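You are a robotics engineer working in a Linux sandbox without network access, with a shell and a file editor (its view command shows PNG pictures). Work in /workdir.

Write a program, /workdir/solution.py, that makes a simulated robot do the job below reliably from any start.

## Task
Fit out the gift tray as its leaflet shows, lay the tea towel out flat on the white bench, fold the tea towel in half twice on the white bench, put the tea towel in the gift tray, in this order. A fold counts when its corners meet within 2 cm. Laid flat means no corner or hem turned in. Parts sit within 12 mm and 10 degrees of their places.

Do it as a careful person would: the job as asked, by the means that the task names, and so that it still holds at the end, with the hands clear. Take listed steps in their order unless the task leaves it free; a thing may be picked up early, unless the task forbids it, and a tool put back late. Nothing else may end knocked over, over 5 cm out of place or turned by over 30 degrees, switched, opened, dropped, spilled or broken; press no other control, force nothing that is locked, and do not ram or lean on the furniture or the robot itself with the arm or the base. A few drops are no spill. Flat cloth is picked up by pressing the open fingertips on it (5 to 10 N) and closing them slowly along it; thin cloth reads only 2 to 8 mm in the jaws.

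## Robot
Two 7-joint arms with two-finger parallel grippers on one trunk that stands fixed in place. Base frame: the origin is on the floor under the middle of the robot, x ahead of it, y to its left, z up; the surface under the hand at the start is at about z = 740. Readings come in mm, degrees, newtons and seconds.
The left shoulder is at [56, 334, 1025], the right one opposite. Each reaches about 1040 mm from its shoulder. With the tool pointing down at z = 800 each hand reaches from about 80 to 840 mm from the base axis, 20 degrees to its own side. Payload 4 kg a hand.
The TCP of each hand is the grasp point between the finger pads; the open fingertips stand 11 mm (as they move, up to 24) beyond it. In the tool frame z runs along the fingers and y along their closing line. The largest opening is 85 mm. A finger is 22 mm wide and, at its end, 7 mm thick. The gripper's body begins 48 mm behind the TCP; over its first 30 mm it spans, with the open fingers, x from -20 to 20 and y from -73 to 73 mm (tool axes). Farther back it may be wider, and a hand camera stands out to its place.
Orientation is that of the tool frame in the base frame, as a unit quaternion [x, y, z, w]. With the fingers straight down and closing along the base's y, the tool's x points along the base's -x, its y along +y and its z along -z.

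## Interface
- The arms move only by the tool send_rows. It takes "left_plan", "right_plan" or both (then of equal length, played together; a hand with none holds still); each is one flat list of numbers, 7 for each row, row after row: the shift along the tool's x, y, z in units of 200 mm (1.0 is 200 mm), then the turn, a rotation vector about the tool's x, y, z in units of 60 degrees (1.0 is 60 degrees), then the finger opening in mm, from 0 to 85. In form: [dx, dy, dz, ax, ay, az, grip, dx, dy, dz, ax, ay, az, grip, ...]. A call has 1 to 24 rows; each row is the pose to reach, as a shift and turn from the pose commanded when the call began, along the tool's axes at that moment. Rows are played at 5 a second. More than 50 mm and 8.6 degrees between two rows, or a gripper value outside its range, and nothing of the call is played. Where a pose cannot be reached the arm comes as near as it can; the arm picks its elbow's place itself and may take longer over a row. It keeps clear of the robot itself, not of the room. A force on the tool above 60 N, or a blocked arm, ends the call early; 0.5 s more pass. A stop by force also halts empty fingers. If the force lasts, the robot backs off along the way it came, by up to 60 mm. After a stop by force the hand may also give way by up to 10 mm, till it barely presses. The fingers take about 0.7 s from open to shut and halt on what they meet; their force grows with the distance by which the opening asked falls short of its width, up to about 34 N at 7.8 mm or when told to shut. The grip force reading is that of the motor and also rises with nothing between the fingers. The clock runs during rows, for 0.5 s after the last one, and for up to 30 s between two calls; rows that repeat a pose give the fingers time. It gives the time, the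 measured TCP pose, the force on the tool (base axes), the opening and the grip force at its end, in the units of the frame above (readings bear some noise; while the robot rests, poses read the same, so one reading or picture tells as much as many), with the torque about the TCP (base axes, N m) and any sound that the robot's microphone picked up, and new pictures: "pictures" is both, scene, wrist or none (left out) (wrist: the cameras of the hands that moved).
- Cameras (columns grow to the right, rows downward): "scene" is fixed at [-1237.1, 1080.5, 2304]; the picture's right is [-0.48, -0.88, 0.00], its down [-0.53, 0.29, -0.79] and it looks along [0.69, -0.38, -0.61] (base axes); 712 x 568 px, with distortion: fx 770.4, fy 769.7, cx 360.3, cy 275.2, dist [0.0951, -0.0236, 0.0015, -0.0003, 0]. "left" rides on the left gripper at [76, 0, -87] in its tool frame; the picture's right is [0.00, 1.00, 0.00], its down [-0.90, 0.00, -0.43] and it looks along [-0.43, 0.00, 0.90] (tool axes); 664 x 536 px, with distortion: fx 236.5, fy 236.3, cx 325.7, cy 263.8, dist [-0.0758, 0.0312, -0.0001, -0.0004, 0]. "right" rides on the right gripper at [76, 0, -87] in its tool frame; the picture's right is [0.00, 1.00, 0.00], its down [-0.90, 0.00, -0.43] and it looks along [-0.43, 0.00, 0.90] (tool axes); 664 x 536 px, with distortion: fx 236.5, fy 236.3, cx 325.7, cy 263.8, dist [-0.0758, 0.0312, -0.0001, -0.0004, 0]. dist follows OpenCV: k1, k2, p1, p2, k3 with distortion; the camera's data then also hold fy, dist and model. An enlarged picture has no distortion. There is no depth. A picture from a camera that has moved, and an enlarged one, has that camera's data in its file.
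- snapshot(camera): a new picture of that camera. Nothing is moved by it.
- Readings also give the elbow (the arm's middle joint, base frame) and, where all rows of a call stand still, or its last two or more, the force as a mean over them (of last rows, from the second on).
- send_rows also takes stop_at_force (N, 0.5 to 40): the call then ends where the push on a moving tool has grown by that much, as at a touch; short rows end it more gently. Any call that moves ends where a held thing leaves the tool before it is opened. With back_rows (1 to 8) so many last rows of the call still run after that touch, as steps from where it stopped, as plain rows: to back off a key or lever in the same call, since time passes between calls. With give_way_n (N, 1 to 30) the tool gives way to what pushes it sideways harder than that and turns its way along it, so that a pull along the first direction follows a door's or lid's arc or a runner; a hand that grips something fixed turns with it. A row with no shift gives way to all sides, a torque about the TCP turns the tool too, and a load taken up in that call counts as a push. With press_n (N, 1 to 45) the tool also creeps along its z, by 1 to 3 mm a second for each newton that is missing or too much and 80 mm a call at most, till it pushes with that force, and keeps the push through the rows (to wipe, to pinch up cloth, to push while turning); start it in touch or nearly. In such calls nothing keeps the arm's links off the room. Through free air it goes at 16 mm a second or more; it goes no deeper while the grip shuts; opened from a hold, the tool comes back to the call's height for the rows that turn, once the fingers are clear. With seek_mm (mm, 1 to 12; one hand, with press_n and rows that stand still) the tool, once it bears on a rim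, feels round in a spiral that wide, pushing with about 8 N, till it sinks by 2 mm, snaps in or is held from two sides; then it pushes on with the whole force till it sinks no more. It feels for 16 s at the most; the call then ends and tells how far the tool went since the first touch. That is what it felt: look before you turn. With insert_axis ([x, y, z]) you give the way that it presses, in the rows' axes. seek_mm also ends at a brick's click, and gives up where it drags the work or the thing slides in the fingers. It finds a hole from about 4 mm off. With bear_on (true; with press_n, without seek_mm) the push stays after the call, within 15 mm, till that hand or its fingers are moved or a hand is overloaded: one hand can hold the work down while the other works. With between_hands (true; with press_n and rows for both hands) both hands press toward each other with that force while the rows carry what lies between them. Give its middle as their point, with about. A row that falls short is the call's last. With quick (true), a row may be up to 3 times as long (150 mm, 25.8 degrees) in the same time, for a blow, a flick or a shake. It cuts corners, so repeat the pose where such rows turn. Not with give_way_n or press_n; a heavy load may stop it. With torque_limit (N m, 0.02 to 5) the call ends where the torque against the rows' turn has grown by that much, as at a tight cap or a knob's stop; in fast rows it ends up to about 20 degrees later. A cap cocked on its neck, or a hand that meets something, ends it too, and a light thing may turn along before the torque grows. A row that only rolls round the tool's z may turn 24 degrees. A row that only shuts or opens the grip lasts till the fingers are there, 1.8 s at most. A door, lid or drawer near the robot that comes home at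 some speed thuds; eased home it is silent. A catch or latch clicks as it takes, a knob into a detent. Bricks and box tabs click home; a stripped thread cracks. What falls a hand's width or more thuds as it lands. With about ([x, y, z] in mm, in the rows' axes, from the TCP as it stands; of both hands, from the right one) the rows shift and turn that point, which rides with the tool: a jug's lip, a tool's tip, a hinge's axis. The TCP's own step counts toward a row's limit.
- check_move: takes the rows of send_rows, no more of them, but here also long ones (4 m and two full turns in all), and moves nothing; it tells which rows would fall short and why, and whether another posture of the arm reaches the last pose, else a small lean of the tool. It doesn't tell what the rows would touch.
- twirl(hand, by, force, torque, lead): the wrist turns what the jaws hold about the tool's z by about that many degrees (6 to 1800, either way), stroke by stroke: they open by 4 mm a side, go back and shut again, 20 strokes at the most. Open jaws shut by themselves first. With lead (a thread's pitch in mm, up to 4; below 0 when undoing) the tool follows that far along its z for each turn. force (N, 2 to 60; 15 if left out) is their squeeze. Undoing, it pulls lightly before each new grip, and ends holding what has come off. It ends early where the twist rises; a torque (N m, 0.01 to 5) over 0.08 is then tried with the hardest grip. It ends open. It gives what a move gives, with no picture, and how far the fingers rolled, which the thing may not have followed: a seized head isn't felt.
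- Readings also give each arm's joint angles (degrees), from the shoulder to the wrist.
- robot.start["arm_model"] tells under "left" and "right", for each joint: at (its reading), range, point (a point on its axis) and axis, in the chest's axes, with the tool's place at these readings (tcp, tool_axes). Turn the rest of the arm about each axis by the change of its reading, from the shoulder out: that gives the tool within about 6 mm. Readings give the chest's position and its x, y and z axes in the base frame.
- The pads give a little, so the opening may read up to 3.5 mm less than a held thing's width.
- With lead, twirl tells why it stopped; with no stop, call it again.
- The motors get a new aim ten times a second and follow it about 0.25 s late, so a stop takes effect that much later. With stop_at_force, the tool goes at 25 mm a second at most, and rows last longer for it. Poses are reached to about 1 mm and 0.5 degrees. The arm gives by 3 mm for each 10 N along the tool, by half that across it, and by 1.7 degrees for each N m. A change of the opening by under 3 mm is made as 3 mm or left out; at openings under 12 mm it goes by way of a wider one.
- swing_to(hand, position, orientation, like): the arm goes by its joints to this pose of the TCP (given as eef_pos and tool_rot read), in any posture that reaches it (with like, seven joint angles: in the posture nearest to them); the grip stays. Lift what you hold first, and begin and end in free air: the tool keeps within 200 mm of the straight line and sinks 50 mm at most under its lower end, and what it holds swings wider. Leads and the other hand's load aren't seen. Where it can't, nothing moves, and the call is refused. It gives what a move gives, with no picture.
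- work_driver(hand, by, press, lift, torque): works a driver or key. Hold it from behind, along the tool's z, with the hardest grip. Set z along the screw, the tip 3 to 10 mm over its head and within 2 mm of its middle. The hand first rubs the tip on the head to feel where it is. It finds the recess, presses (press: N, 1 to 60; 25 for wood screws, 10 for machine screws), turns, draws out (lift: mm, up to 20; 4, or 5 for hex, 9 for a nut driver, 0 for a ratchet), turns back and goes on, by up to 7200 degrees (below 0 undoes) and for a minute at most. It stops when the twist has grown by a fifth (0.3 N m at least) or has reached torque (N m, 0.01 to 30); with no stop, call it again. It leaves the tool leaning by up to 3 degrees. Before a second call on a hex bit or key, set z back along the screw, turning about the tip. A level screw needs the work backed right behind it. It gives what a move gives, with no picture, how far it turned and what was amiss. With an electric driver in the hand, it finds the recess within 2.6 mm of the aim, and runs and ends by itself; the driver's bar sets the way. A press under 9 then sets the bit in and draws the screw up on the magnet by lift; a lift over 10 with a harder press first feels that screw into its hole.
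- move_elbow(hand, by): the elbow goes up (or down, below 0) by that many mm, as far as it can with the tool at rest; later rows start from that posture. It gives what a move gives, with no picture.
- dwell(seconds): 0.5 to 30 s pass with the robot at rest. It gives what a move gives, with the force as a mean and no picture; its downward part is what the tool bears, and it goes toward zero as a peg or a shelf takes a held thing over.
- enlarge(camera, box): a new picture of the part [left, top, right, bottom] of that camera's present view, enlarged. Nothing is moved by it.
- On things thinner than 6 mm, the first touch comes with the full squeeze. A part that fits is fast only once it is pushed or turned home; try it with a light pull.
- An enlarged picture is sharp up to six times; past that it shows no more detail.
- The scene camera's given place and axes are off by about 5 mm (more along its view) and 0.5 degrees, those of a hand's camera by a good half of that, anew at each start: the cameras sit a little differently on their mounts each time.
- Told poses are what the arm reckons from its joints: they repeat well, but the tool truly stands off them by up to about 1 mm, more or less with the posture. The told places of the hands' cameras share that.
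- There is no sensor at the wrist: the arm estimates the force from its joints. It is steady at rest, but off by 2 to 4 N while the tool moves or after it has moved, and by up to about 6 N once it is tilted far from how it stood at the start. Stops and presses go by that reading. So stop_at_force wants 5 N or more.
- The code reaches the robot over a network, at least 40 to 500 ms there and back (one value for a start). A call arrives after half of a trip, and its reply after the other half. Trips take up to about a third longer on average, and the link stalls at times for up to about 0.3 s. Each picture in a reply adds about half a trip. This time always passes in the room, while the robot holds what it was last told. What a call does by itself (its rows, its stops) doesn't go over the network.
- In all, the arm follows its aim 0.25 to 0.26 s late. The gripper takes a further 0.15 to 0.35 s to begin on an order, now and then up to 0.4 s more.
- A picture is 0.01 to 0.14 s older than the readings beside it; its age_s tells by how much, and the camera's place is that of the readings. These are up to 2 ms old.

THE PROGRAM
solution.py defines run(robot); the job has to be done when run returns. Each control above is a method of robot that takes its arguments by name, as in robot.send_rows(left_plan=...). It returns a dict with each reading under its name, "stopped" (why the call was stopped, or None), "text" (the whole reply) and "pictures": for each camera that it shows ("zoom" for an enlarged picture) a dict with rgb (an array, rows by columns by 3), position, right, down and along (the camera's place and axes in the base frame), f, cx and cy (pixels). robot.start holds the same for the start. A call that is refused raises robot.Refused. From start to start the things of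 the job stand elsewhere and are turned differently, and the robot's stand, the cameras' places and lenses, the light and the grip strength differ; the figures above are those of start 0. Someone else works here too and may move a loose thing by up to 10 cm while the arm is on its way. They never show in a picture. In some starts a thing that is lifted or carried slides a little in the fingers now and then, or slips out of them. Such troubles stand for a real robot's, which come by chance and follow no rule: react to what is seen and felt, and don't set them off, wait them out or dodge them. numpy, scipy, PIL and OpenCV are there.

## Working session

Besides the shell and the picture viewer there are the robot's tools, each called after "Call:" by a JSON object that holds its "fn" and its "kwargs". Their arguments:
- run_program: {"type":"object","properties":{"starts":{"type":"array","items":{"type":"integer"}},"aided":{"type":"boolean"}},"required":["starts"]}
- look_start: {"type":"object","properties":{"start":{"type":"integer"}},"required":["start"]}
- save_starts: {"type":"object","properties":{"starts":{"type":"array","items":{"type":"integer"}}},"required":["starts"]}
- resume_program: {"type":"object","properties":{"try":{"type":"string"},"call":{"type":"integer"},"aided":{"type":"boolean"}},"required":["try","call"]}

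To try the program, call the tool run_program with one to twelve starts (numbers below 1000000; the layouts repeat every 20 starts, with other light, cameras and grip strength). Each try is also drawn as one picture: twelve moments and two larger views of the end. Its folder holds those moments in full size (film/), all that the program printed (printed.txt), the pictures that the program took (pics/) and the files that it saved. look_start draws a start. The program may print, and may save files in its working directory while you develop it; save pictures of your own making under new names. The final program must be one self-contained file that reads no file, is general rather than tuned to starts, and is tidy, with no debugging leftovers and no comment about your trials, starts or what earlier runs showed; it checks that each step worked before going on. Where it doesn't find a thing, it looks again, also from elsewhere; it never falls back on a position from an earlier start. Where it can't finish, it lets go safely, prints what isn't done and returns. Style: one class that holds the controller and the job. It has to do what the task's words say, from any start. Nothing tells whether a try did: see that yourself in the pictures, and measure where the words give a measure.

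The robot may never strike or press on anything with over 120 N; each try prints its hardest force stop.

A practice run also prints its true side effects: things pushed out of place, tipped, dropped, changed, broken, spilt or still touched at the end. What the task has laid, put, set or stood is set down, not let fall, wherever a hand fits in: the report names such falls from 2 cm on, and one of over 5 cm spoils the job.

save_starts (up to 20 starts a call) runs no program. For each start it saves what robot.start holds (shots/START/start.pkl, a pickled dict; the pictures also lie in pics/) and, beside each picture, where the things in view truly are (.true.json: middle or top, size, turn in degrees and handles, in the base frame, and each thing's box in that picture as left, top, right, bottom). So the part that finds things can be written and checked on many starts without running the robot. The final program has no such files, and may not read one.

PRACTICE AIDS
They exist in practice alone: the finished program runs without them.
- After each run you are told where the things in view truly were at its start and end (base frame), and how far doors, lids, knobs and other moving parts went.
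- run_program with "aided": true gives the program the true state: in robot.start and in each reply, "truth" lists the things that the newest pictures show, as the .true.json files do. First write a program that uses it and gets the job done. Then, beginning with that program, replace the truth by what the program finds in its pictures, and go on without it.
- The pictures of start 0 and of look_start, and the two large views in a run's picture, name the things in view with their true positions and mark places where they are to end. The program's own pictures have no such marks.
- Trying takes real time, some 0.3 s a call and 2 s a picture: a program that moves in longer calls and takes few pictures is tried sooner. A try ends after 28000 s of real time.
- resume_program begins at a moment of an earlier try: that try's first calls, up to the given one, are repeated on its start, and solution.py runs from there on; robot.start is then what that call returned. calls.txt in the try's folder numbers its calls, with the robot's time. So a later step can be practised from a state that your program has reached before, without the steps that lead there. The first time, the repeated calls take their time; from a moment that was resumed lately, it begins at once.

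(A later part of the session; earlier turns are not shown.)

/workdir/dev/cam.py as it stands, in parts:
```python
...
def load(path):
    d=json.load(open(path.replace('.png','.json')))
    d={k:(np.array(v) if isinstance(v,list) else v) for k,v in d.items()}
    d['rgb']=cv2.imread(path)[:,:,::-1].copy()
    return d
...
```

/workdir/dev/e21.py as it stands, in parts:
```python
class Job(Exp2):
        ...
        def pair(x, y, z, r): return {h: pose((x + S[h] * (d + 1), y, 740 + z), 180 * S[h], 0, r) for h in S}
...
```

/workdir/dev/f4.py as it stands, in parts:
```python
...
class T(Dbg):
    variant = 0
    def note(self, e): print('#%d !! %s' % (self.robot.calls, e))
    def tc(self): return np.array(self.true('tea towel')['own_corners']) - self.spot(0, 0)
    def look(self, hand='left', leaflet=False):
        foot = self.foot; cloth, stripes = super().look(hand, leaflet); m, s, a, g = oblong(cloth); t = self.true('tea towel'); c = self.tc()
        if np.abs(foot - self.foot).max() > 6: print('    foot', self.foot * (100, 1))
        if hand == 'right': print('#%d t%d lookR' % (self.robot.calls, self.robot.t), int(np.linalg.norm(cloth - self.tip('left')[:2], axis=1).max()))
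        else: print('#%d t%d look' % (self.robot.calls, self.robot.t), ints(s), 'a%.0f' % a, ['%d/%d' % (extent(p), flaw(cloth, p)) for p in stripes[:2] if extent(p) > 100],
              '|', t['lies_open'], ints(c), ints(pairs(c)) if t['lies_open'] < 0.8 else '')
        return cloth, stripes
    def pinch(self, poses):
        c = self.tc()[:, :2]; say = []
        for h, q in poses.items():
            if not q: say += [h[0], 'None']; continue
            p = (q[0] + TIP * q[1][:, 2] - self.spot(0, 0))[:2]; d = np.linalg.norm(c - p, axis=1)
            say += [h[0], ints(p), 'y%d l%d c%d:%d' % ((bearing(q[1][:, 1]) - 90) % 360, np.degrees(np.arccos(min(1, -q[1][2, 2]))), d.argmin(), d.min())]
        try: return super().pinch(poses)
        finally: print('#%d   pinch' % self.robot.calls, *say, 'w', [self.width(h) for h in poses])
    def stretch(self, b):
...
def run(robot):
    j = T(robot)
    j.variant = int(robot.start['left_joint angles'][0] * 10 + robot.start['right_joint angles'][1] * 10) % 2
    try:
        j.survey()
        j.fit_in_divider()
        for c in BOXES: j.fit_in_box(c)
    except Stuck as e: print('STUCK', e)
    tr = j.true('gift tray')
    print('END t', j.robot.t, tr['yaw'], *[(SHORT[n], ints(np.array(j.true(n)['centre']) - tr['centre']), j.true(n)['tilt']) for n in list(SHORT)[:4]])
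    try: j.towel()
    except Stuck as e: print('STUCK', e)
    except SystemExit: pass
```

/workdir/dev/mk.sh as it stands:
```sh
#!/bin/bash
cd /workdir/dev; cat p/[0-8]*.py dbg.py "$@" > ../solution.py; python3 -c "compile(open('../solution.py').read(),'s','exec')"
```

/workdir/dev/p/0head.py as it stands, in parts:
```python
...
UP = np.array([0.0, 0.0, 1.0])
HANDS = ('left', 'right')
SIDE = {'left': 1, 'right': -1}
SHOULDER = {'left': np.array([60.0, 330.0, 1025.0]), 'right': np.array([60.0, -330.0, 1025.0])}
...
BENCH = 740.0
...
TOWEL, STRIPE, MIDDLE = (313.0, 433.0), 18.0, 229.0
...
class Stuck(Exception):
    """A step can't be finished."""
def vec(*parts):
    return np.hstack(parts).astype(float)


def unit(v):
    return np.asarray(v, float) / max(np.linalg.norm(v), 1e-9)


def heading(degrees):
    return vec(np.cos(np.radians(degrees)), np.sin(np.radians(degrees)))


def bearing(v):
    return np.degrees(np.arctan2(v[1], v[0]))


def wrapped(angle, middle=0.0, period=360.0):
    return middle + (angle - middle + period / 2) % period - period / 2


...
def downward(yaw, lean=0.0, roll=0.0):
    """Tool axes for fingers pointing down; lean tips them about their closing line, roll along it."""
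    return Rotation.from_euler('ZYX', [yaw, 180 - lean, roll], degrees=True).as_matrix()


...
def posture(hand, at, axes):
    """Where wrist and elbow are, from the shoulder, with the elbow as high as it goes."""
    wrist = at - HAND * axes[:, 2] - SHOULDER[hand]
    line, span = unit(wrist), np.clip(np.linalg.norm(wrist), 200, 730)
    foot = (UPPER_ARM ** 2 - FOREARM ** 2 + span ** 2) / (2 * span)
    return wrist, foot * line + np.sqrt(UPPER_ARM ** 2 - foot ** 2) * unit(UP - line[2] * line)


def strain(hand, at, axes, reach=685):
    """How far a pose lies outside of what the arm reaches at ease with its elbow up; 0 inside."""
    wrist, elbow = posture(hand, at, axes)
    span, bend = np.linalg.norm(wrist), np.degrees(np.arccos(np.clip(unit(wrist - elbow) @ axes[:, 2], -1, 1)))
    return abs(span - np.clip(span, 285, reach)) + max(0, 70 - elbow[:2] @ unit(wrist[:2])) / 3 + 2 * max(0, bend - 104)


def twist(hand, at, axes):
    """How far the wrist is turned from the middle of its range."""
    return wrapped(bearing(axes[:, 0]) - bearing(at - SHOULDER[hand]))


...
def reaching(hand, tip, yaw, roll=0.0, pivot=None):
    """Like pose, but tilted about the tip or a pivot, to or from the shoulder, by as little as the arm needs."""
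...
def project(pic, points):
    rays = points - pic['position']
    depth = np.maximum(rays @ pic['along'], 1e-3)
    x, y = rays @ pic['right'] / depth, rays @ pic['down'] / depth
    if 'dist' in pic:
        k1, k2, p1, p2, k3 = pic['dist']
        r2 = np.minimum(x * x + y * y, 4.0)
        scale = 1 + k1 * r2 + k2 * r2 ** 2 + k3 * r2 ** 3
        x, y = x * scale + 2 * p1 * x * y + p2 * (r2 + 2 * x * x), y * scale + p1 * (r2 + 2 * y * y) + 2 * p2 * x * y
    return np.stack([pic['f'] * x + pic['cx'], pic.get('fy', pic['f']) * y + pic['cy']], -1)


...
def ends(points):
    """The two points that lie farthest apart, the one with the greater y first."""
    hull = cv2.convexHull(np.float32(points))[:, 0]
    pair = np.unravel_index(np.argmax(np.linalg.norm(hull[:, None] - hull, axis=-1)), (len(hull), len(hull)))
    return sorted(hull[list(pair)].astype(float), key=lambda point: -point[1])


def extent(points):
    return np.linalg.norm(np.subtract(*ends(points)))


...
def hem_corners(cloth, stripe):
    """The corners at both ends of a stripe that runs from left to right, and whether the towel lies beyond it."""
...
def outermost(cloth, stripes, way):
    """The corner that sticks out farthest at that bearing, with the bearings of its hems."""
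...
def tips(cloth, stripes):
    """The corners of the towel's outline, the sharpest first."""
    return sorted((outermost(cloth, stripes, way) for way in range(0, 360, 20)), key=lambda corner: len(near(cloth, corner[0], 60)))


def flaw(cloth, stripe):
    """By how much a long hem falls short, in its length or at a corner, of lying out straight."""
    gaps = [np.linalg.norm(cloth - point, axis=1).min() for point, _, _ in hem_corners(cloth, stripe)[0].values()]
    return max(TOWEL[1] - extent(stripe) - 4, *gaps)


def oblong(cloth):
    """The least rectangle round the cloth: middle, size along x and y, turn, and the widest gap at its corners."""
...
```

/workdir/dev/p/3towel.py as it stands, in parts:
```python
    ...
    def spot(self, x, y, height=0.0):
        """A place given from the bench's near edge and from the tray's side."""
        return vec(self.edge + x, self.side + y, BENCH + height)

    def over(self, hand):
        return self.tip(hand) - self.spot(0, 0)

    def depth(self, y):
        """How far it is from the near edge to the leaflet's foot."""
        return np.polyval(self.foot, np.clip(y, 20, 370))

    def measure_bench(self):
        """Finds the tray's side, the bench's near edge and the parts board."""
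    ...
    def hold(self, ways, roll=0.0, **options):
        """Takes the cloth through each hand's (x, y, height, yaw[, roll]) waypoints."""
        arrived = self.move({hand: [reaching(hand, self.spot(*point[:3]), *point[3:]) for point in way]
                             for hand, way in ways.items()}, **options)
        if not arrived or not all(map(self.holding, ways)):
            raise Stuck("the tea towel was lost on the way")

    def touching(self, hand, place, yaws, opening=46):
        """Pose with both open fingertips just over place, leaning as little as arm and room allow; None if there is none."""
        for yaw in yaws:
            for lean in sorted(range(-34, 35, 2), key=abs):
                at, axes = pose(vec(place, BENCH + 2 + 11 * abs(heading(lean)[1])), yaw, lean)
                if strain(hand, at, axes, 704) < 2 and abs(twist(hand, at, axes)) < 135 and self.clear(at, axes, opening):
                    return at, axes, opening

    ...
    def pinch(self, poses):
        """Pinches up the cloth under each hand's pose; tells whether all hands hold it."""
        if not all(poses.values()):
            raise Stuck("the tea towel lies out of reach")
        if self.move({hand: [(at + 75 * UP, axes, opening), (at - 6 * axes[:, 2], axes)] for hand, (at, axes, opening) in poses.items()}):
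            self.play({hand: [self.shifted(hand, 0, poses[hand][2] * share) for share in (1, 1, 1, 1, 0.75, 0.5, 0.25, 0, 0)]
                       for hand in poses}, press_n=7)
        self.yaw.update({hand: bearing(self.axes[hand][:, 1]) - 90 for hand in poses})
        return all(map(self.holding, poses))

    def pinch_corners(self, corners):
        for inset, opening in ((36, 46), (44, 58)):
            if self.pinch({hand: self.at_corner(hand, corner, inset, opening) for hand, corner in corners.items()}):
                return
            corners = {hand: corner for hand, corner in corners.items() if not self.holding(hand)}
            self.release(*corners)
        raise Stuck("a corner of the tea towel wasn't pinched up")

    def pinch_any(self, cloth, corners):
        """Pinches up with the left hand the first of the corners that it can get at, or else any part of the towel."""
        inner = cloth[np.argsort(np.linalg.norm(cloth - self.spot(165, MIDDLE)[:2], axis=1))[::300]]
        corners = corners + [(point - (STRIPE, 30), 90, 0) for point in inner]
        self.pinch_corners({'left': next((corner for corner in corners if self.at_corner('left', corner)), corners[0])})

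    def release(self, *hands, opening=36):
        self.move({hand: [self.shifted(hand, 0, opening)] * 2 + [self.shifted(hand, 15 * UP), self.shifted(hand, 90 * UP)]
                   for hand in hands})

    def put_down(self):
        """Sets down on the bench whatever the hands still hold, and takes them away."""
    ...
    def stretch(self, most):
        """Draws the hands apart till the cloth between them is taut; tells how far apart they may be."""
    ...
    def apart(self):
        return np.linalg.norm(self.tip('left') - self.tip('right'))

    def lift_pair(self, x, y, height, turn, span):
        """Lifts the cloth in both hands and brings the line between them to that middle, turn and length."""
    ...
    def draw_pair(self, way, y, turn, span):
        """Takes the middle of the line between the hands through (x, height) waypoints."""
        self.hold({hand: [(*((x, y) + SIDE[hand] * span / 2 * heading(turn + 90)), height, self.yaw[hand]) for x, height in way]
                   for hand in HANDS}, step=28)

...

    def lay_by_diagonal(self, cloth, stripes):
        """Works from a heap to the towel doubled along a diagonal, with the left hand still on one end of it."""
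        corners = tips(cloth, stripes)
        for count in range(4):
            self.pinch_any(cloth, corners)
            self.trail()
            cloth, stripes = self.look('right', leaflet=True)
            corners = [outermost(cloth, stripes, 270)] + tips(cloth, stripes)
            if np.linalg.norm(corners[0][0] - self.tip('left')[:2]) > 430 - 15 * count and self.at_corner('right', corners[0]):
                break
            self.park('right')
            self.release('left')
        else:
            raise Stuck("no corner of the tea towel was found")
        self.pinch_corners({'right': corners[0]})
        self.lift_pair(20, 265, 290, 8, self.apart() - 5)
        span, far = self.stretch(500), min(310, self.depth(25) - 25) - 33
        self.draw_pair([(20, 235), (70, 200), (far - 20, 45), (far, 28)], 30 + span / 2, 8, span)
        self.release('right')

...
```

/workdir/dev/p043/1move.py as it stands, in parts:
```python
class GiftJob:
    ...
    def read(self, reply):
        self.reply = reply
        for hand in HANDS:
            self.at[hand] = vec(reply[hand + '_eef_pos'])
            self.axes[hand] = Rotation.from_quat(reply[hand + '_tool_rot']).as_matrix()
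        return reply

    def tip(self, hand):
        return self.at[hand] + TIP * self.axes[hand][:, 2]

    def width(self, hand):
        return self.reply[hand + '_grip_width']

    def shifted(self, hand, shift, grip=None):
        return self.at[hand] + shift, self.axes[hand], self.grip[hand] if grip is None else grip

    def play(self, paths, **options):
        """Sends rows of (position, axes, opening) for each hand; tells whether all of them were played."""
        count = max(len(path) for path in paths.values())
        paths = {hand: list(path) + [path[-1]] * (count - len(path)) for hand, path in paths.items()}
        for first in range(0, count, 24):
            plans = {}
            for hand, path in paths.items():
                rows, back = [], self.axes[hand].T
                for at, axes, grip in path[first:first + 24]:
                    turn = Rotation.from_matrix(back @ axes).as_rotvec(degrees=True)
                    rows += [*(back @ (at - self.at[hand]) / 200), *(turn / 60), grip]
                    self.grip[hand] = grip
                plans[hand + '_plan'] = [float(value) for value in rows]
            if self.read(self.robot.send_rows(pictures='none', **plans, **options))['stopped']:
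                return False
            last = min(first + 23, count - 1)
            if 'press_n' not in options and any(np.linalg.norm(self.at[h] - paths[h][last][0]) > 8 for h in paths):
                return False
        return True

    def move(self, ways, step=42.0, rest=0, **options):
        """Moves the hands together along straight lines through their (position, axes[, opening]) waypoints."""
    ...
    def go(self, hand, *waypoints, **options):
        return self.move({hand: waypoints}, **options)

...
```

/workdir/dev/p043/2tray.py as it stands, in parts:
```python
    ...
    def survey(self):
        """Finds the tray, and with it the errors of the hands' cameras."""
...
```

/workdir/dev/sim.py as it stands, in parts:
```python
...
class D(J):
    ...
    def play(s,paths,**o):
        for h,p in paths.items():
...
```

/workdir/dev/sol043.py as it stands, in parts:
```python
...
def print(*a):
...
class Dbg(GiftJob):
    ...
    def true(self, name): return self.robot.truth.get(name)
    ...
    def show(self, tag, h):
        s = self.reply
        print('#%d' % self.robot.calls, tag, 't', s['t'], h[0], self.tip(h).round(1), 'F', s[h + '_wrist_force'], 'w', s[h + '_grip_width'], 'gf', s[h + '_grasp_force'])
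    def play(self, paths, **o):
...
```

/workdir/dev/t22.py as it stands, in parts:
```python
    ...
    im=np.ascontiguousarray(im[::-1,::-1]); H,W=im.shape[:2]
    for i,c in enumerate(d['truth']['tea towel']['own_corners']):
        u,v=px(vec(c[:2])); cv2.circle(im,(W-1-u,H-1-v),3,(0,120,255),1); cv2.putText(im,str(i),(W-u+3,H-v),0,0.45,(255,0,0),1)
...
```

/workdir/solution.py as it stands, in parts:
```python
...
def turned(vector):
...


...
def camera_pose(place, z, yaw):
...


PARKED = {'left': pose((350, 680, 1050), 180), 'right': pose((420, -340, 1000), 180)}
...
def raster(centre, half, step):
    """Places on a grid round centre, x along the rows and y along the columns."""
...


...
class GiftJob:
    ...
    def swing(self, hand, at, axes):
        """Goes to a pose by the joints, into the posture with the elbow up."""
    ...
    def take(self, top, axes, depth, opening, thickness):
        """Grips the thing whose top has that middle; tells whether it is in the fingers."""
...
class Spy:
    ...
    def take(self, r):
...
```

View /workdir/v/m.png

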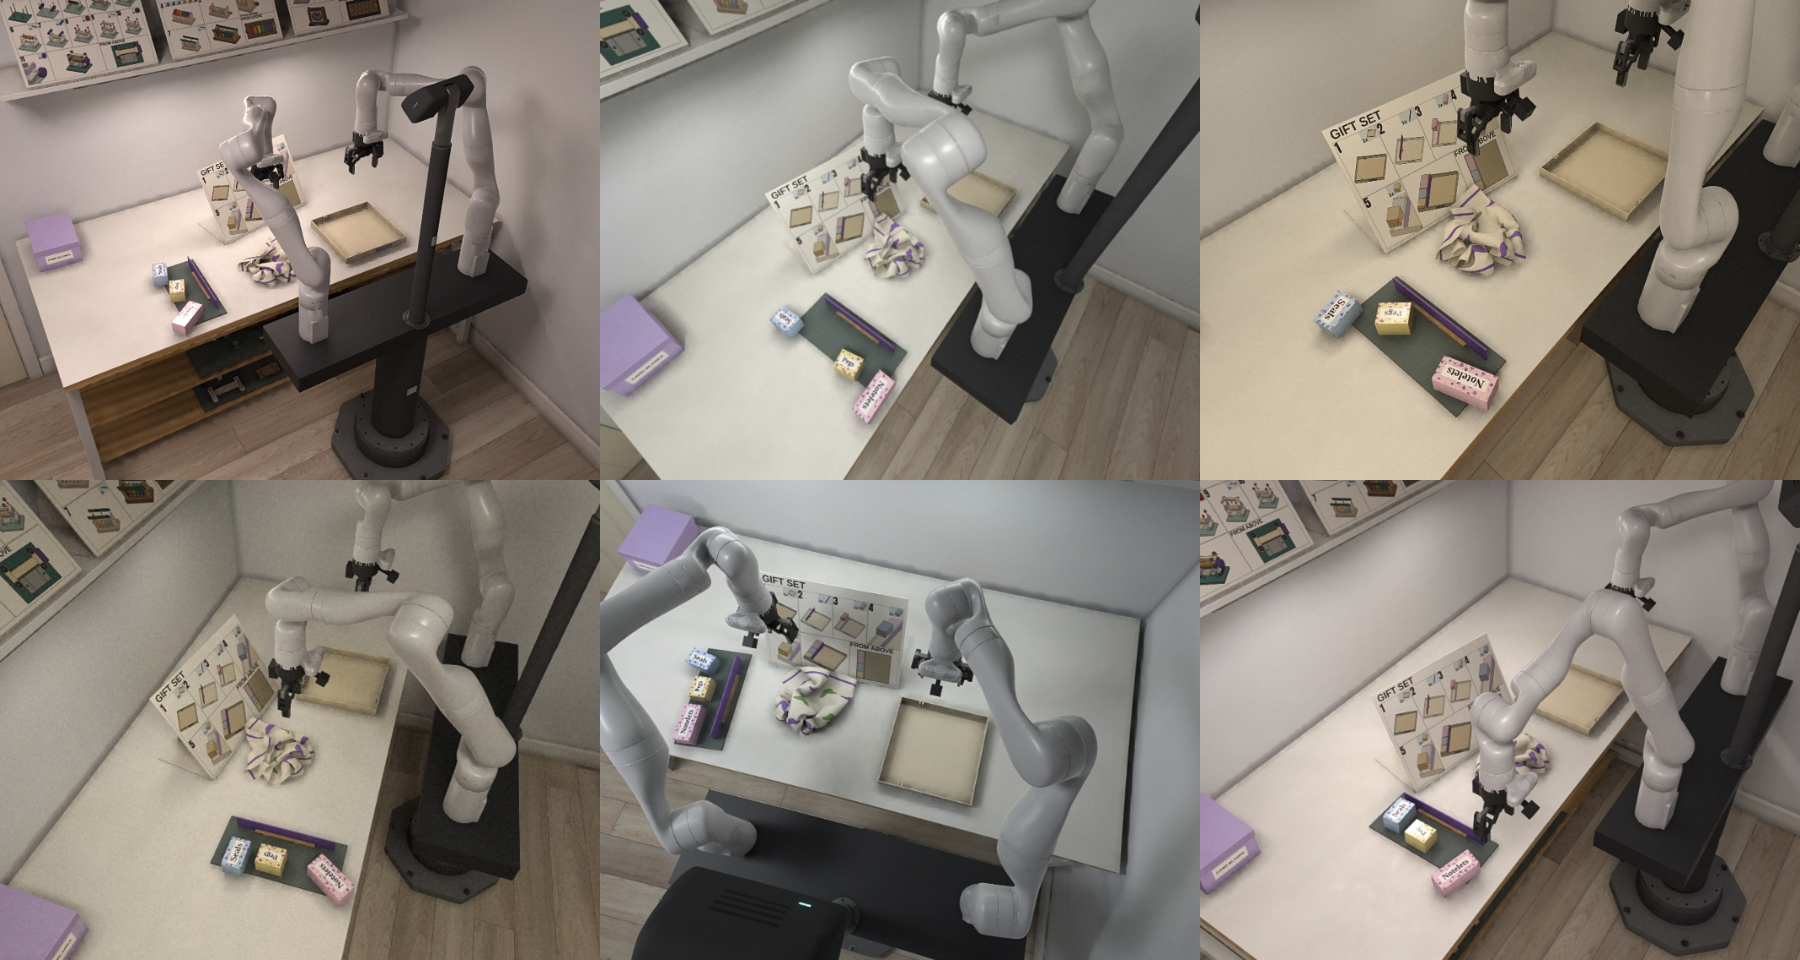

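```bash
cd /workdir/dev; cat > f6.py <<'E'
T0, LIMIT = time.time(), 2400
import random
def pairs(c): return [int(np.linalg.norm(c[i] - c[j])) for i, j in ((0, 1), (3, 2), (0, 3), (1, 2), (0, 2), (1, 3))]
def ints(a): return str(np.array(a).astype(int).tolist()).replace(' ', '')
OTHER = {'left': 'right', 'right': 'left'}
def level(hand, at, back=0.0, lean=-80, way=60):
    axes = downward(180 - SIDE[hand] * way, lean)
    return vec(at) - back * vec(heading(-SIDE[hand] * way), 0), axes
class T(Dbg):
    shut = 0
    def note(self, e): print('#%d !! %s' % (self.robot.calls, e))
    def tc(self): return np.array(self.true('tea towel')['own_corners']) - self.spot(0, 0)
    def holding(self, hand): return self.grip[hand] < 6 and self.width(hand) > 0.8
    def park(self, hand):
        if not self.holding(hand): super().park(hand)
    def look(self, hand='left', leaflet=False):
        cloth, stripes = super().look(hand, leaflet); m, s, a, g = oblong(cloth); t = self.true('tea towel'); c = self.tc()
        print('#%d t%d look' % (self.robot.calls, self.robot.t), ints(s), 'a%.0f' % a, ['%d/%d' % (extent(p), flaw(cloth, p)) for p in stripes[:2] if extent(p) > 100], '|', t['lies_open'], ints(c), ints(pairs(c)))
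        return cloth, stripes
    def pinch(self, poses):
        if not all(poses.values()): raise Stuck("out of reach")
        if self.move({hand: [(at + 75 * UP, axes, opening), (at - 6 * axes[:, 2], axes)] for hand, (at, axes, opening) in poses.items()}):
            self.play({hand: [self.shifted(hand, 0, max(self.shut, poses[hand][2] * share)) for share in (1, 1, 1, 1, 0.75, 0.5, 0.25, 0, 0)] for hand in poses}, press_n=7)
        self.yaw.update({hand: bearing(self.axes[hand][:, 1]) - 90 for hand in poses})
        print('#%d   pinch' % self.robot.calls, *['%s %s y%d w%.1f f%.0f' % (h[0], ints(self.over(h)[:2]), self.yaw[h] % 360, self.width(h), self.reply[h + '_grasp_force']) for h in poses])
        return all(map(self.holding, poses))
    def peek(self, tag, centre, size=330):
        pic = self.robot.start['pictures']['scene']; uv = project(pic, vec(centre)); r = size * pic['f'] / np.linalg.norm(centre - pic['position']); h, w = pic['rgb'].shape[:2]
        u, v = np.clip(uv[0], r, w - r), np.clip(uv[1], r, h - r)
        self.robot.tag = tag; old = self.true('tea towel')
        self.robot.enlarge(camera='scene', box=[int(max(0, u - r)), int(max(0, v - r)), int(min(w, u + r)), int(min(h, v + r))])
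        if self.true('tea towel') is old: self.robot.tag = 'x'; self.robot.snapshot(camera='right')
        return self.tc()
    def wait(self, s): self.read(self.robot.dwell(seconds=s))
    def shake(self, hands, kind):
        seq = {'x2': [(30, 0, 0), (-30, 0, 0)] * 4, 'x1': [(40, 0, 0)] * 2 + [(-40, 0, 0)] * 2 + [(40, 0, 0)] * 2 + [(-40, 0, 0)] * 2, 'z': ([(0, 0, 70)] * 2 + [(0, 0, -30)] * 2) * 3}[kind] + [(0, 0, 0)] * 3
        self.play({h: [self.shifted(h, vec(s)) for s in seq] for h in hands}, quick=True); self.wait(1.5)
    def joints(self, h): return h[0] + ints(self.reply[h + '_joint angles'])
    def grab(self, hand, kind):
        holder = OTHER[hand]; place = vec(min(530, self.edge + self.depth(20) - 5), 0)
        top = reaching(holder, vec(place, 1350), 180 - SIDE[holder] * 90)
        ok = self.move({holder: [top]}) and self.move({hand: [(*level(hand, vec(place, 1000), 150, -60, 75), 85)]}, rest=3)
        if not self.holding(holder): raise Stuck('lost')
        self.robot.tag = 'hang'; self.robot.snapshot(camera=hand); c0 = self.tc() + self.spot(0, 0) - self.tip(holder)
        self.shake([holder], kind)
        self.robot.snapshot(camera=hand); c = self.tc() + self.spot(0, 0) - self.tip(holder)
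        print('#%d t%d hang' % (self.robot.calls, self.robot.t), ok, self.joints(holder), ints(c0[:, 2]), kind, ints(c))
        self.peek('hangs', self.tip(holder) - 250 * UP)
        low = c[np.argmin(c[:, 2])] + self.tip(holder) + 22 * UP
        if low[2] < 850: low[2] = 850
        self.go(hand, (*level(hand, low, 90), 85), rest=2)
        self.robot.tag = 'near'; self.robot.snapshot(camera=hand)
        c = self.tc() + self.spot(0, 0); low = c[np.argmin(c[:, 2])] + 22 * UP; low[2] = max(low[2], 840)
        self.go(hand, level(hand, low, 0), step=25, rest=1)
        self.robot.tag = 'in'; self.robot.snapshot(camera=hand)
        self.play({hand: [self.shifted(hand, 0, self.shut)] * 5})
        print('#%d   grab' % self.robot.calls, self.joints(hand), 'w%.1f' % self.width(hand), 'len %d' % np.linalg.norm(self.at['left'] - self.at['right']))
        if not self.holding(hand): raise Stuck('missed')
        return np.linalg.norm(self.at['left'] - self.at['right'])
    def abreast(self, x, y, z, span):
        return {h: [reaching(h, vec(x, y + SIDE[h] * span / 2, z), 180 - SIDE[h] * 90)] for h in HANDS}
    def unheap(self, cloth, stripes):
        c = self.tc() + self.spot(0, 0)
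        corners = sorted(tips(cloth, stripes), key=lambda k: np.linalg.norm(c[:, :2] - k[0], axis=1).min() // 12)
        corners = [k for k in corners if k[0][0] < self.edge + self.depth(k[0][1] - self.side) - 25]
        self.pinch_any(cloth, corners)
        (x, y, _), yaw = self.over('left'), self.yaw['left']
        self.hold({'left': [(x, y, 100, yaw), (220, 200, 420, yaw)]})
        self.grab('right', self.rng.choice(['x2', 'x1', 'z']))
        self.move(self.abreast(480, 60, 1180, 280))
        self.go('left', *[self.shifted('left', 0, 60)] * 3, reaching('left', vec(480, 330, 1200), 90))
        span = self.grab('left', self.rng.choice(['x2', 'x1', 'z']))
        far = min(300, self.depth(200) - 25, self.depth(370) - 25)
        self.move(self.abreast(470, 60, 1150, 300))
        self.move(self.abreast(self.edge + far, self.side + 35 + span / 2, BENCH + 310, span - 25), rest=2)
        span = self.stretch(520); print('      diagonal', span, self.pulls)
        self.yaw = {'left': 90, 'right': 270}
        c = self.peek('diag', self.spot(far, 270, 200)); print('      ', ints(c), ints(pairs(c)))
        self.draw_pair([(far, 262), (far - 60, 232), (45, 60)], 35 + span / 2, 0, span)
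        self.hold({'left': [(25, 35 + span, 36, 90)], 'right': [(25, 35, 14, 270)]})
        self.release('left')
        cloth, stripes = self.look()
        if not stripes: raise Stuck('no stripe')
        left, right = ends(stripes[0]); slope = bearing(left - right)
        print('      top stripe %d slope %d' % (extent(stripes[0]), slope))
        if slope > 90:
            self.pinch_corners({'left': outermost(cloth, stripes, -15)})
            (x, y, _), yaw = self.over('left'), self.yaw['left']
            self.hold({'left': [(x - 40, y, 70, yaw), (x - 130, y, 110, yaw), (70, y, 40, yaw)]})
            self.release('left')
            cloth, stripes = self.look()
        self.pinch({'left': self.corner_pose('left', outermost(cloth, stripes, 25), 'A')}) or self.fail('tip missed')
        self.yaw['right'] = 270 + bearing(self.tip('left') - self.tip('right')) - 90
        self.lay(1, 'A')
    def fail(self, why): raise Stuck(why)
    def corner_pose(self, hand, corner, kind):
        point, *hems = corner
        for closing, ridge in (hems, hems[::-1])[::1 if kind == 'A' else -1]:
            yaw = wrapped(ridge, 180 + bearing(point - SHOULDER[hand][:2]), 180)
            touch = self.touching(hand, point + 36 * heading(closing) + STRIPE * heading(ridge), (yaw, yaw + 180), 46)
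            if touch: return touch
    def lay(self, way, kind):
        room = min(self.depth(0), self.depth(TOWEL[1])); mid = min(self.board - 6 - TOWEL[1] / 2, 262)
        middle = min(room - 6, 335) - TOWEL[0] / 2
        end = middle + way * (TOWEL[0] / 2 - (STRIPE if kind == 'A' else 45))
        self.lift_pair(170, mid, 375, 0, min(self.apart() - 5, 395))
        span = self.stretch(420)
        self.draw_pair([(170, 375)], mid, 0, span)
        shake, touch, rel = self.rng.choice(['x2', 'x1', 'z']), self.rng.choice(['gap', 'gap', 'flat']) if way > 0 else 'flat', self.rng.choice(['air', 'press'])
        c0 = self.peek('hem', self.spot(170, mid, 230)); self.shake(HANDS, shake); c = self.peek('hem', self.spot(170, mid, 230))
        low = np.argsort(c[:, 2])[:2]; low = low[np.argsort(-c[low, 1])]
        print('#%d   LAY %+d %s %s %s span %d shake %s' % (self.robot.calls, way, kind, touch, rel, span, shake), low, ints(c0[low] - (170, mid, 375)), '->', ints(c[low] - (170, mid, 375)))
        drop = 295 if kind == 'A' else 262
        start = -16 if touch == 'gap' else -20 if way > 0 else room - 5
        self.draw_pair([(start, drop + 45)], mid, 0, span); self.wait(1.5)
        if touch == 'gap': path = [(start, drop - 40), (start + 70, drop - 55)]
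        else: path = [(start + way * 10, drop + 22), (start + way * 95, drop - 25)]
        self.draw_pair(path + [(end - way * 25, 45), (end, 24)], mid, 0, span)
        if rel == 'press':
            back = {h: vec(0, -SIDE[h] * 9) if abs(heading(self.yaw[h])[0]) > 0.7 else vec(-way * 9, 0) for h in HANDS}
            poses = {h: self.touching(h, self.tip(h)[:2] + back[h], [self.yaw[h]], 40) for h in HANDS}
            print('       press', [bool(p) for p in poses.values()])
            if all(poses.values()) and self.move({h: [(at - 3 * axes[:, 2], axes)] for h, (at, axes, _) in poses.items()}):
                self.play({h: [self.shifted(h, vec(-unit(back[h]) * out, 0), max(self.shut, o)) for o, out in ((0, 0), (0, 0), (14, 0), (28, 4), (42, 10), (42, 18), (42, 24), (42, 26))] for h in HANDS}, press_n=4)
            self.release(*HANDS, opening=42)
        else:
            self.draw_pair([(end, 12)], mid, 0, span); self.release(*HANDS, opening=40)
        self.way = way
    def cycle(self):
        cloth, stripes = self.look(leaflet=self.way == 0)
        if self.true('tea towel')['lies_open'] < 0.72 or not self.way:
            self.way = 1; return self.unheap(cloth, stripes)
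        c = self.tc()[:, :2] + self.spot(0, 0)[:2]; order = np.argsort(c[:, 0] * self.way)[:2]; pair = c[order][np.argsort(-c[order, 1])]
        hems = [s for s in stripes[:2] if extent(s) > 395 and abs(s[:, 0].mean() - pair[:, 0].mean()) < 60]
        if hems: corners = hem_corners(cloth, hems[0])[0]
        else:
            m, s, a, g = oblong(cloth)
            corners = {h: (m - self.way * s[0] / 2 * heading(a) + SIDE[h] * (min(s[1], 433) / 2 - 3) * heading(a + 90), a - SIDE[h] * 90, a + 90 - self.way * 90) for h in HANDS}
        kind = self.rng.choice('AB')
        self.pinch({h: self.corner_pose(h, corners[h], kind) for h in HANDS}) or self.fail('hem missed')
        self.lay(-self.way, kind)
def run(robot):
    j = T(robot); j.way = 0
    seed = int(abs(robot.start['left_joint angles'][0] * 1000 + robot.start['right_joint angles'][1] * 10)); j.rng = random.Random(seed)
    import os
    j.shut = 4 if os.getcwd().split('start')[-1] in ('2', '9', '13', '17') or ('start' not in os.getcwd() and seed % 3 == 0) else 0
    j.survey(); j.measure_bench(); print('END bench', j.edge, j.side, j.board, 'shut', j.shut, os.getcwd())
    try:
        for _ in range(30):
            try: j.cycle()
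            except Stuck as e:
                j.note(e); j.put_down()
                if 'lost' in str(e): j.shut = 0
    except SystemExit: pass
E
./mk.sh f6.py; cat > t23.py <<'E'
from caps import *
import pickle
print([ (j['range']) for j in pickle.load(open('/workdir/shots/0/start.pkl','rb'))['arm_model']['left']['joints']] if 'joints' in pickle.load(open('/workdir/shots/0/start.pkl','rb'))['arm_model']['left'] else pickle.load(open('/workdir/shots/0/start.pkl','rb'))['arm_model']['left'])
def level(hand, at, back=0.0, lean=-80, way=60):
    axes = downward(180 - SIDE[hand] * way, lean)
    return vec(at) - back * vec(heading(-SIDE[hand] * way), 0), axes
def sh(n,h,p):
    w,e=posture(h,*p); print(n,h,'strain %.0f span %.0f'%(strain(h,*p),np.linalg.norm(w)),'wrist',w+SHOULDER[h],'tilt %.0f'%np.degrees(np.arccos(-p[1][2,2])),'twist %.0f'%twist(h,*p),'bend %.0f'%np.degrees(np.arccos(unit(w-e)@p[1][:,2])))
for x in (530,500):
  for h in HANDS:
    sh('top',h,reaching(h,vec(x,0,1350),180-SIDE[h]*90)); sh('view',h,level(h,vec(x,0,1000),150,-60,75))
    for z in (860,1000,1100): sh('pre',h,level(h,vec(x,0,z),90)); sh('in',h,level(h,vec(x,0,z),0))
for h in HANDS: sh('ab',h,reaching(h,vec(480,60+SIDE[h]*140,1180),180-SIDE[h]*90))
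E
python3 t23.py
```

```text
{'at': [-46.38, 29.28, -78.35, 89.59, 28.79, 84.68, 146.74], 'range': [[-175.0, 175.0], [-126.0, 126.0], [-175.0, 175.0], [2.0, 145.0], [-175.0, 175.0], [-117.0, 117.0], [-175.0, 175.0]], 'point': [[60.0, 330.0, -128.4], [56.1, 333.7, 0.0], [122.5, 412.6, 183.5], [190.6, 482.2, 370.1], [361.4, 363.7, 353.8], [449.5, 305.7, 344.1], [449.5, 305.6, 176.6]], 'axis': [[0.0, 0.0, -1.0], [-0.7239, 0.6899, 0.0], [0.3374, 0.354, 0.8723], [0.4432, 0.7577, -0.479], [0.8329, -0.5457, -0.0925], [0.5481, 0.8364, 0.0006], [0.0005, 0.0004, -1.0]], 'slides': [False, False, False, False, False, False, False], 'tcp': [449.6, 305.7, 34.6], 'tool_axes': [[-1.0, -0.0005, -0.0005], [-0.0005, 1.0, 0.0004], [0.0005, 0.0004, -1.0]]}
top left strain 0 span 683 wrist [ 354.6  123.2 1605.5] tilt 40 twist -62 bend 83
view left strain 0 span 391 wrist [ 421.7  404.2 1155. ] tilt 60 twist -52 bend 65
pre left strain 0 span 294 wrist [332.4 342.3 913.8] tilt 80 twist -29 bend 89
in left strain 0 span 343 wrist [377.4 264.4 913.8] tilt 80 twist -25 bend 86
pre left strain 11 span 274 wrist [ 332.4  342.3 1053.8] tilt 80 twist -29 bend 78
in left strain 0 span 325 wrist [ 377.4  264.4 1053.8] tilt 80 twist -25 bend 72
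pre left strain 0 span 302 wrist [ 332.4  342.3 1153.8] tilt 80 twist -29 bend 68
in left strain 0 span 349 wrist [ 377.4  264.4 1153.8] tilt 80 twist -25 bend 60
top right strain 0 span 683 wrist [ 354.6 -123.2 1605.5] tilt 40 twist 62 bend 83
view right strain 0 span 391 wrist [ 421.7 -404.2 1155. ] tilt 60 twist 52 bend 65
pre right strain 0 span 294 wrist [ 332.4 -342.3  913.8] tilt 80 twist 29 bend 89
in right strain 0 span 343 wrist [ 377.4 -264.4  913.8] tilt 80 twist 25 bend 86
pre right strain 11 span 274 wrist [ 332.4 -342.3 1053.8] tilt 80 twist 29 bend 78
in right strain 0 span 325 wrist [ 377.4 -264.4 1053.8] tilt 80 twist 25 bend 72
pre right strain 0 span 302 wrist [ 332.4 -342.3 1153.8] tilt 80 twist 29 bend 68
in right strain 0 span 349 wrist [ 377.4 -264.4 1153.8] tilt 80 twist 25 bend 60
top left strain 0 span 681 wrist [ 335.7  123.2 1612.8] tilt 38 twist -59 bend 86
view left strain 0 span 364 wrist [ 391.7  404.2 1155. ] tilt 60 twist -50 bend 64
pre left strain 18 span 267 wrist [302.4 342.3 913.8] tilt 80 twist -27 bend 93
in left strain 0 span 315 wrist [347.4 264.4 913.8] tilt 80 twist -23 bend 90
pre left strain 41 span 244 wrist [ 302.4  342.3 1053.8] tilt 80 twist -27 bend 80
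in left strain 0 span 296 wrist [ 347.4  264.4 1053.8] tilt 80 twist -23 bend 74
pre left strain 10 span 275 wrist [ 302.4  342.3 1153.8] tilt 80 twist -27 bend 69
in left strain 0 span 322 wrist [ 347.4  264.4 1153.8] tilt 80 twist -23 bend 61
top right strain 0 span 681 wrist [ 335.7 -123.2 1612.8] tilt 38 twist 59 bend 86
view right strain 0 span 364 wrist [ 391.7 -404.2 1155. ] tilt 60 twist 50 bend 64
pre right strain 18 span 267 wrist [ 302.4 -342.3  913.8] tilt 80 twist 27 bend 93
in right strain 0 span 315 wrist [ 347.4 -264.4  913.8] tilt 80 twist 23 bend 90
pre right strain 41 span 244 wrist [ 302.4 -342.3 1053.8] tilt 80 twist 27 bend 80
in right strain 0 span 296 wrist [ 347.4 -264.4 1053.8] tilt 80 twist 23 bend 74
pre right strain 10 span 275 wrist [ 302.4 -342.3 1153.8] tilt 80 twist 27 bend 69
in right strain 0 span 322 wrist [ 347.4 -264.4 1153.8] tilt 80 twist 23 bend 61
ab left strain 0 span 645 wrist [ 463.3  205.2 1513. ] tilt 3 twist -73 bend 103
ab right strain 0 span 670 wrist [ 455.   -94.9 1512.2] tilt 5 twist 59 bend 103
```

```bash
cd /workdir/dev; sed -i 's/lean=-80, way=60/lean=-80, way=66/; s/self.play({hand: \[self.shifted(hand, 0, self.shut)\] \* 5})/self.play({hand: [self.shifted(hand, 0, 0)] * 5})/' f6.py; ./mk.sh f6.py
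cat > fake.py <<'E'
"""Ideal robot that follows rows; reports poses that the arm model finds hard."""
import sys,pickle,os,numpy as np
from caps import *
START=pickle.load(open('/workdir/shots/0/start.pkl','rb'))
class Fake:
    class Refused(Exception): pass
    def __init__(s):
        s.start=dict(START); s.r={k:v for k,v in START.items()}; s.r['stopped']=None; s.r['pictures']={}; s.r['t']=0; s.bad={}; s.truth=[]
        s.r['right_elbow']=[0,0,2000]; s.r['left_joint angles']=s.r['right_joint angles']=[0,20,0,0,0,0,0]
    def where(s):
        f=sys._getframe(2); n=[]
        while f: n.append((f.f_code.co_name,f.f_lineno)); f=f.f_back
        n=[a for a in n if a[0] not in ('call','play','move','go','hold','traced','<module>','<listcomp>','<dictcomp>','draw_pair')]
        return '%s:%d'%n[0]
    def send_rows(s,**k):
        for h in HANDS:
            if h+'_plan' not in k: continue
            rows=np.reshape(k[h+'_plan'],(-1,7)); at=vec(s.r[h+'_eef_pos']); R=Rotation.from_quat(s.r[h+'_tool_rot']).as_matrix(); pa,pR=at,R; q=3 if k.get('quick') else 1
            assert len(rows)<=24
            for r in rows:
                a,A=at+R@r[:3]*200,R@turned(r[3:6]*60)
                assert np.linalg.norm(a-pa)<=50*q and np.degrees(Rotation.from_matrix(pR.T@A).magnitude())<=8.6*q and 0<=r[6]<=85,(s.where(),a-pa,r[6]); pa,pR=a,A
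                v,tw=strain(h,a,A,704),twist(h,a,A)
                if v>15 or abs(tw)>150 or a[2]<745: key=(s.where(),h[0]); s.bad[key]=max(s.bad.get(key,(0,)),(int(v),int(tw),a.astype(int).tolist()))
            s.r[h+'_eef_pos'],s.r[h+'_tool_rot'],s.r[h+'_grip_width']=a,Rotation.from_matrix(A).as_quat(),max(r[6],2.5)
        s.r['t']+=len(rows)/5+0.8
        return dict(s.r)
    def swing_to(s,hand,position,orientation,like=None): s.r[hand+'_eef_pos'],s.r[hand+'_tool_rot']=position,orientation; return dict(s.r)
    def dwell(s,seconds): s.r['t']+=seconds; return dict(s.r)
    def move_elbow(s,**k): return dict(s.r)
    def snapshot(s,camera): return dict(s.r,truth=[dict(t) for t in s.truth],pictures={})
    def enlarge(s,camera,box): return s.snapshot(camera)
def rect(j,c,size,a=0):
    g=raster((0,0),np.array(size)/2,2).reshape(-1,2); return j.spot(*c)[:2]+g[:,:1]*heading(a)+g[:,1:]*heading(a+90)
def flat(j,c,a=0,l=433): return rect(j,c,(313,l),a),[rect(j,np.array(c)+k*138.5*heading(a),(6,l),a) for k in (-1,1)]
LAYOUTS=((380,-130,340),(380,20,370),(430,-130,330),(430,-30,340),(480,-80,400),(480,20,345))
def load():
    os.chdir('/tmp'); G={}; exec(open('/workdir/solution.py').read(),G); G['print']=lambda *a:None; return G
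E
cat > t24.py <<'E'
from fake import *
import random
G=load()
for tx,ty,depth in LAYOUTS:
    r=Fake(); j=G['T'](r); j.rng=random.Random(tx+ty); j.way=0
    j.tray=vec(tx,ty); j.edge,j.side,j.board,j.foot=tx-199,ty+135,470,vec(0,depth)
    for h in HANDS: j.swing(h,*PARKED[h])
    def tr(c,o): r.truth=[dict(name='tea towel',centre=[0,0,0],own_corners=c,lies_open=o,top_z=0,tilt=0,yaw=0)]; j.robot.take(dict(truth=r.truth))
    tr([[530,0,860],[500,0,1000],[560,0,1100],[530,0,1350]],0.3)
    q=[(rect(j,(200,260),(150,150)),[]),(rect(j,(160,300),(200,200),30),[rect(j,(150,300),(6,340),25)]),(rect(j,(160,300),(200,200),30),[])]+[flat(j,(165,240))]*6
    def look(hand='left',leaflet=False):
        j.park('right'); j.go('left',(*camera_pose(j.spot(235,225)[:2],1180,180),85)); return q.pop(0)
    j.look=look
    try:
        j.cycle(); t=r.r['t']
        tr([j.spot(x,y).tolist() for x in (9,322) for y in (24,457)],0.95)
        for _ in range(6): j.cycle()
    except G['Stuck'] as e: print('STUCK',e)
    print(tx,ty,depth,int(t),int(r.r['t']),*r.bad.items(),sep='\n    ')
E
python3 t24.py | tr '\n' ' ' | sed 's/   */ /g; s/ \([34][0-9]0\) /\n\1 /g'
```

```text
380 -130
340 129 364 (('look:12', 'l'), (43, -28, [298, 331, 1030])) (('pinch:1163', 'l'), (28, 30, [317, 274, 1042])) (('grab:1183', 'r'), (24, 23, [447, -247, 1012])) (('shake:1178', 'l'), (23, -24, [355, 464, 1207])) (('lay:1265', 'l'), (16, 51, [229, 467, 770])) (('release:844', 'l'), (16, 51, [229, 467, 770]))
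380 20
370 133 355 (('look:12', 'l'), (32, -3, [321, 418, 1053])) (('pinch:1163', 'l'), (32, -1, [317, 422, 1042])) (('grab:1183', 'r'), (22, 21, [449, -257, 1013])) (('shake:1178', 'r'), (45, 29, [349, 190, 1208])) (('unheap:1220', 'l'), (0, -151, [265, 708, 857])) (('unheap:1221', 'l'), (0, -157, [216, 708, 811])) (('release:844', 'l'), (0, -158, [206, 708, 889])) (('park:558', 'r'), (21, 40, [515, 195, 923]))
430 -130
330 133 366 (('look:12', 'l'), (26, -39, [338, 356, 1014])) (('grab:1183', 'r'), (22, 21, [449, -257, 1013])) (('shake:1178', 'l'), (39, -61, [517, 8, 1438])) (('pinch:1163', 'l'), (15, 36, [349, 307, 1003])) (('shake:1178', 'r'), (26, 42, [401, 43, 1208])) (('lay:1265', 'l'), (18, 57, [269, 462, 769])) (('release:844', 'l'), (18, 57, [269, 462, 769]))
430 -30
340 133 353 (('look:12', 'l'), (20, -23, [369, 380, 1061])) (('grab:1183', 'r'), (22, 21, [449, -257, 1013])) (('shake:1178', 'r'), (45, 35, [399, 141, 1208])) (('park:558', 'r'), (19, 46, [564, 145, 923])) (('pinch:1163', 'l'), (19, 15, [354, 395, 1015]))
480 -80
400 133 355 (('grab:1183', 'r'), (22, 21, [449, -257, 1013])) (('shake:1178', 'r'), (46, 42, [449, 92, 1208])) (('park:558', 'r'), (25, 52, [615, 95, 923]))
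480 20 345 134 359 (('grab:1183', 'r'), (22, 21, [449, -257, 1013])) (('shake:1178', 'r'), (39, 61, [517, -8, 1438])) (('shake:1178', 'l'), (16, 54, [451, 610, 1208])) (('lay:1265', 'r'), (17, 45, [588, 191, 769])) (('release:844', 'r'), (29, 45, [588, 191, 859])) (('park:558', 'r'), (41, 46, [615, 190, 922])) 
```

```bash
cd /workdir/dev; sed -i "s/(\[(0, 0, 70)\] \* 2 + \[(0, 0, -30)\] \* 2)/([(0, 0, 25)] * 2 + [(0, 0, -55)] * 2)/; s/self.yaw = {'left': 90, 'right': 270}/self.yaw = {'left': 115, 'right': 270}/; s/(25, 35 + span, 36, 90)/(25, 35 + span, 36, 120)/" f6.py; ./mk.sh f6.py; python3 t24.py | grep -c STUCK
```

```text
0
```

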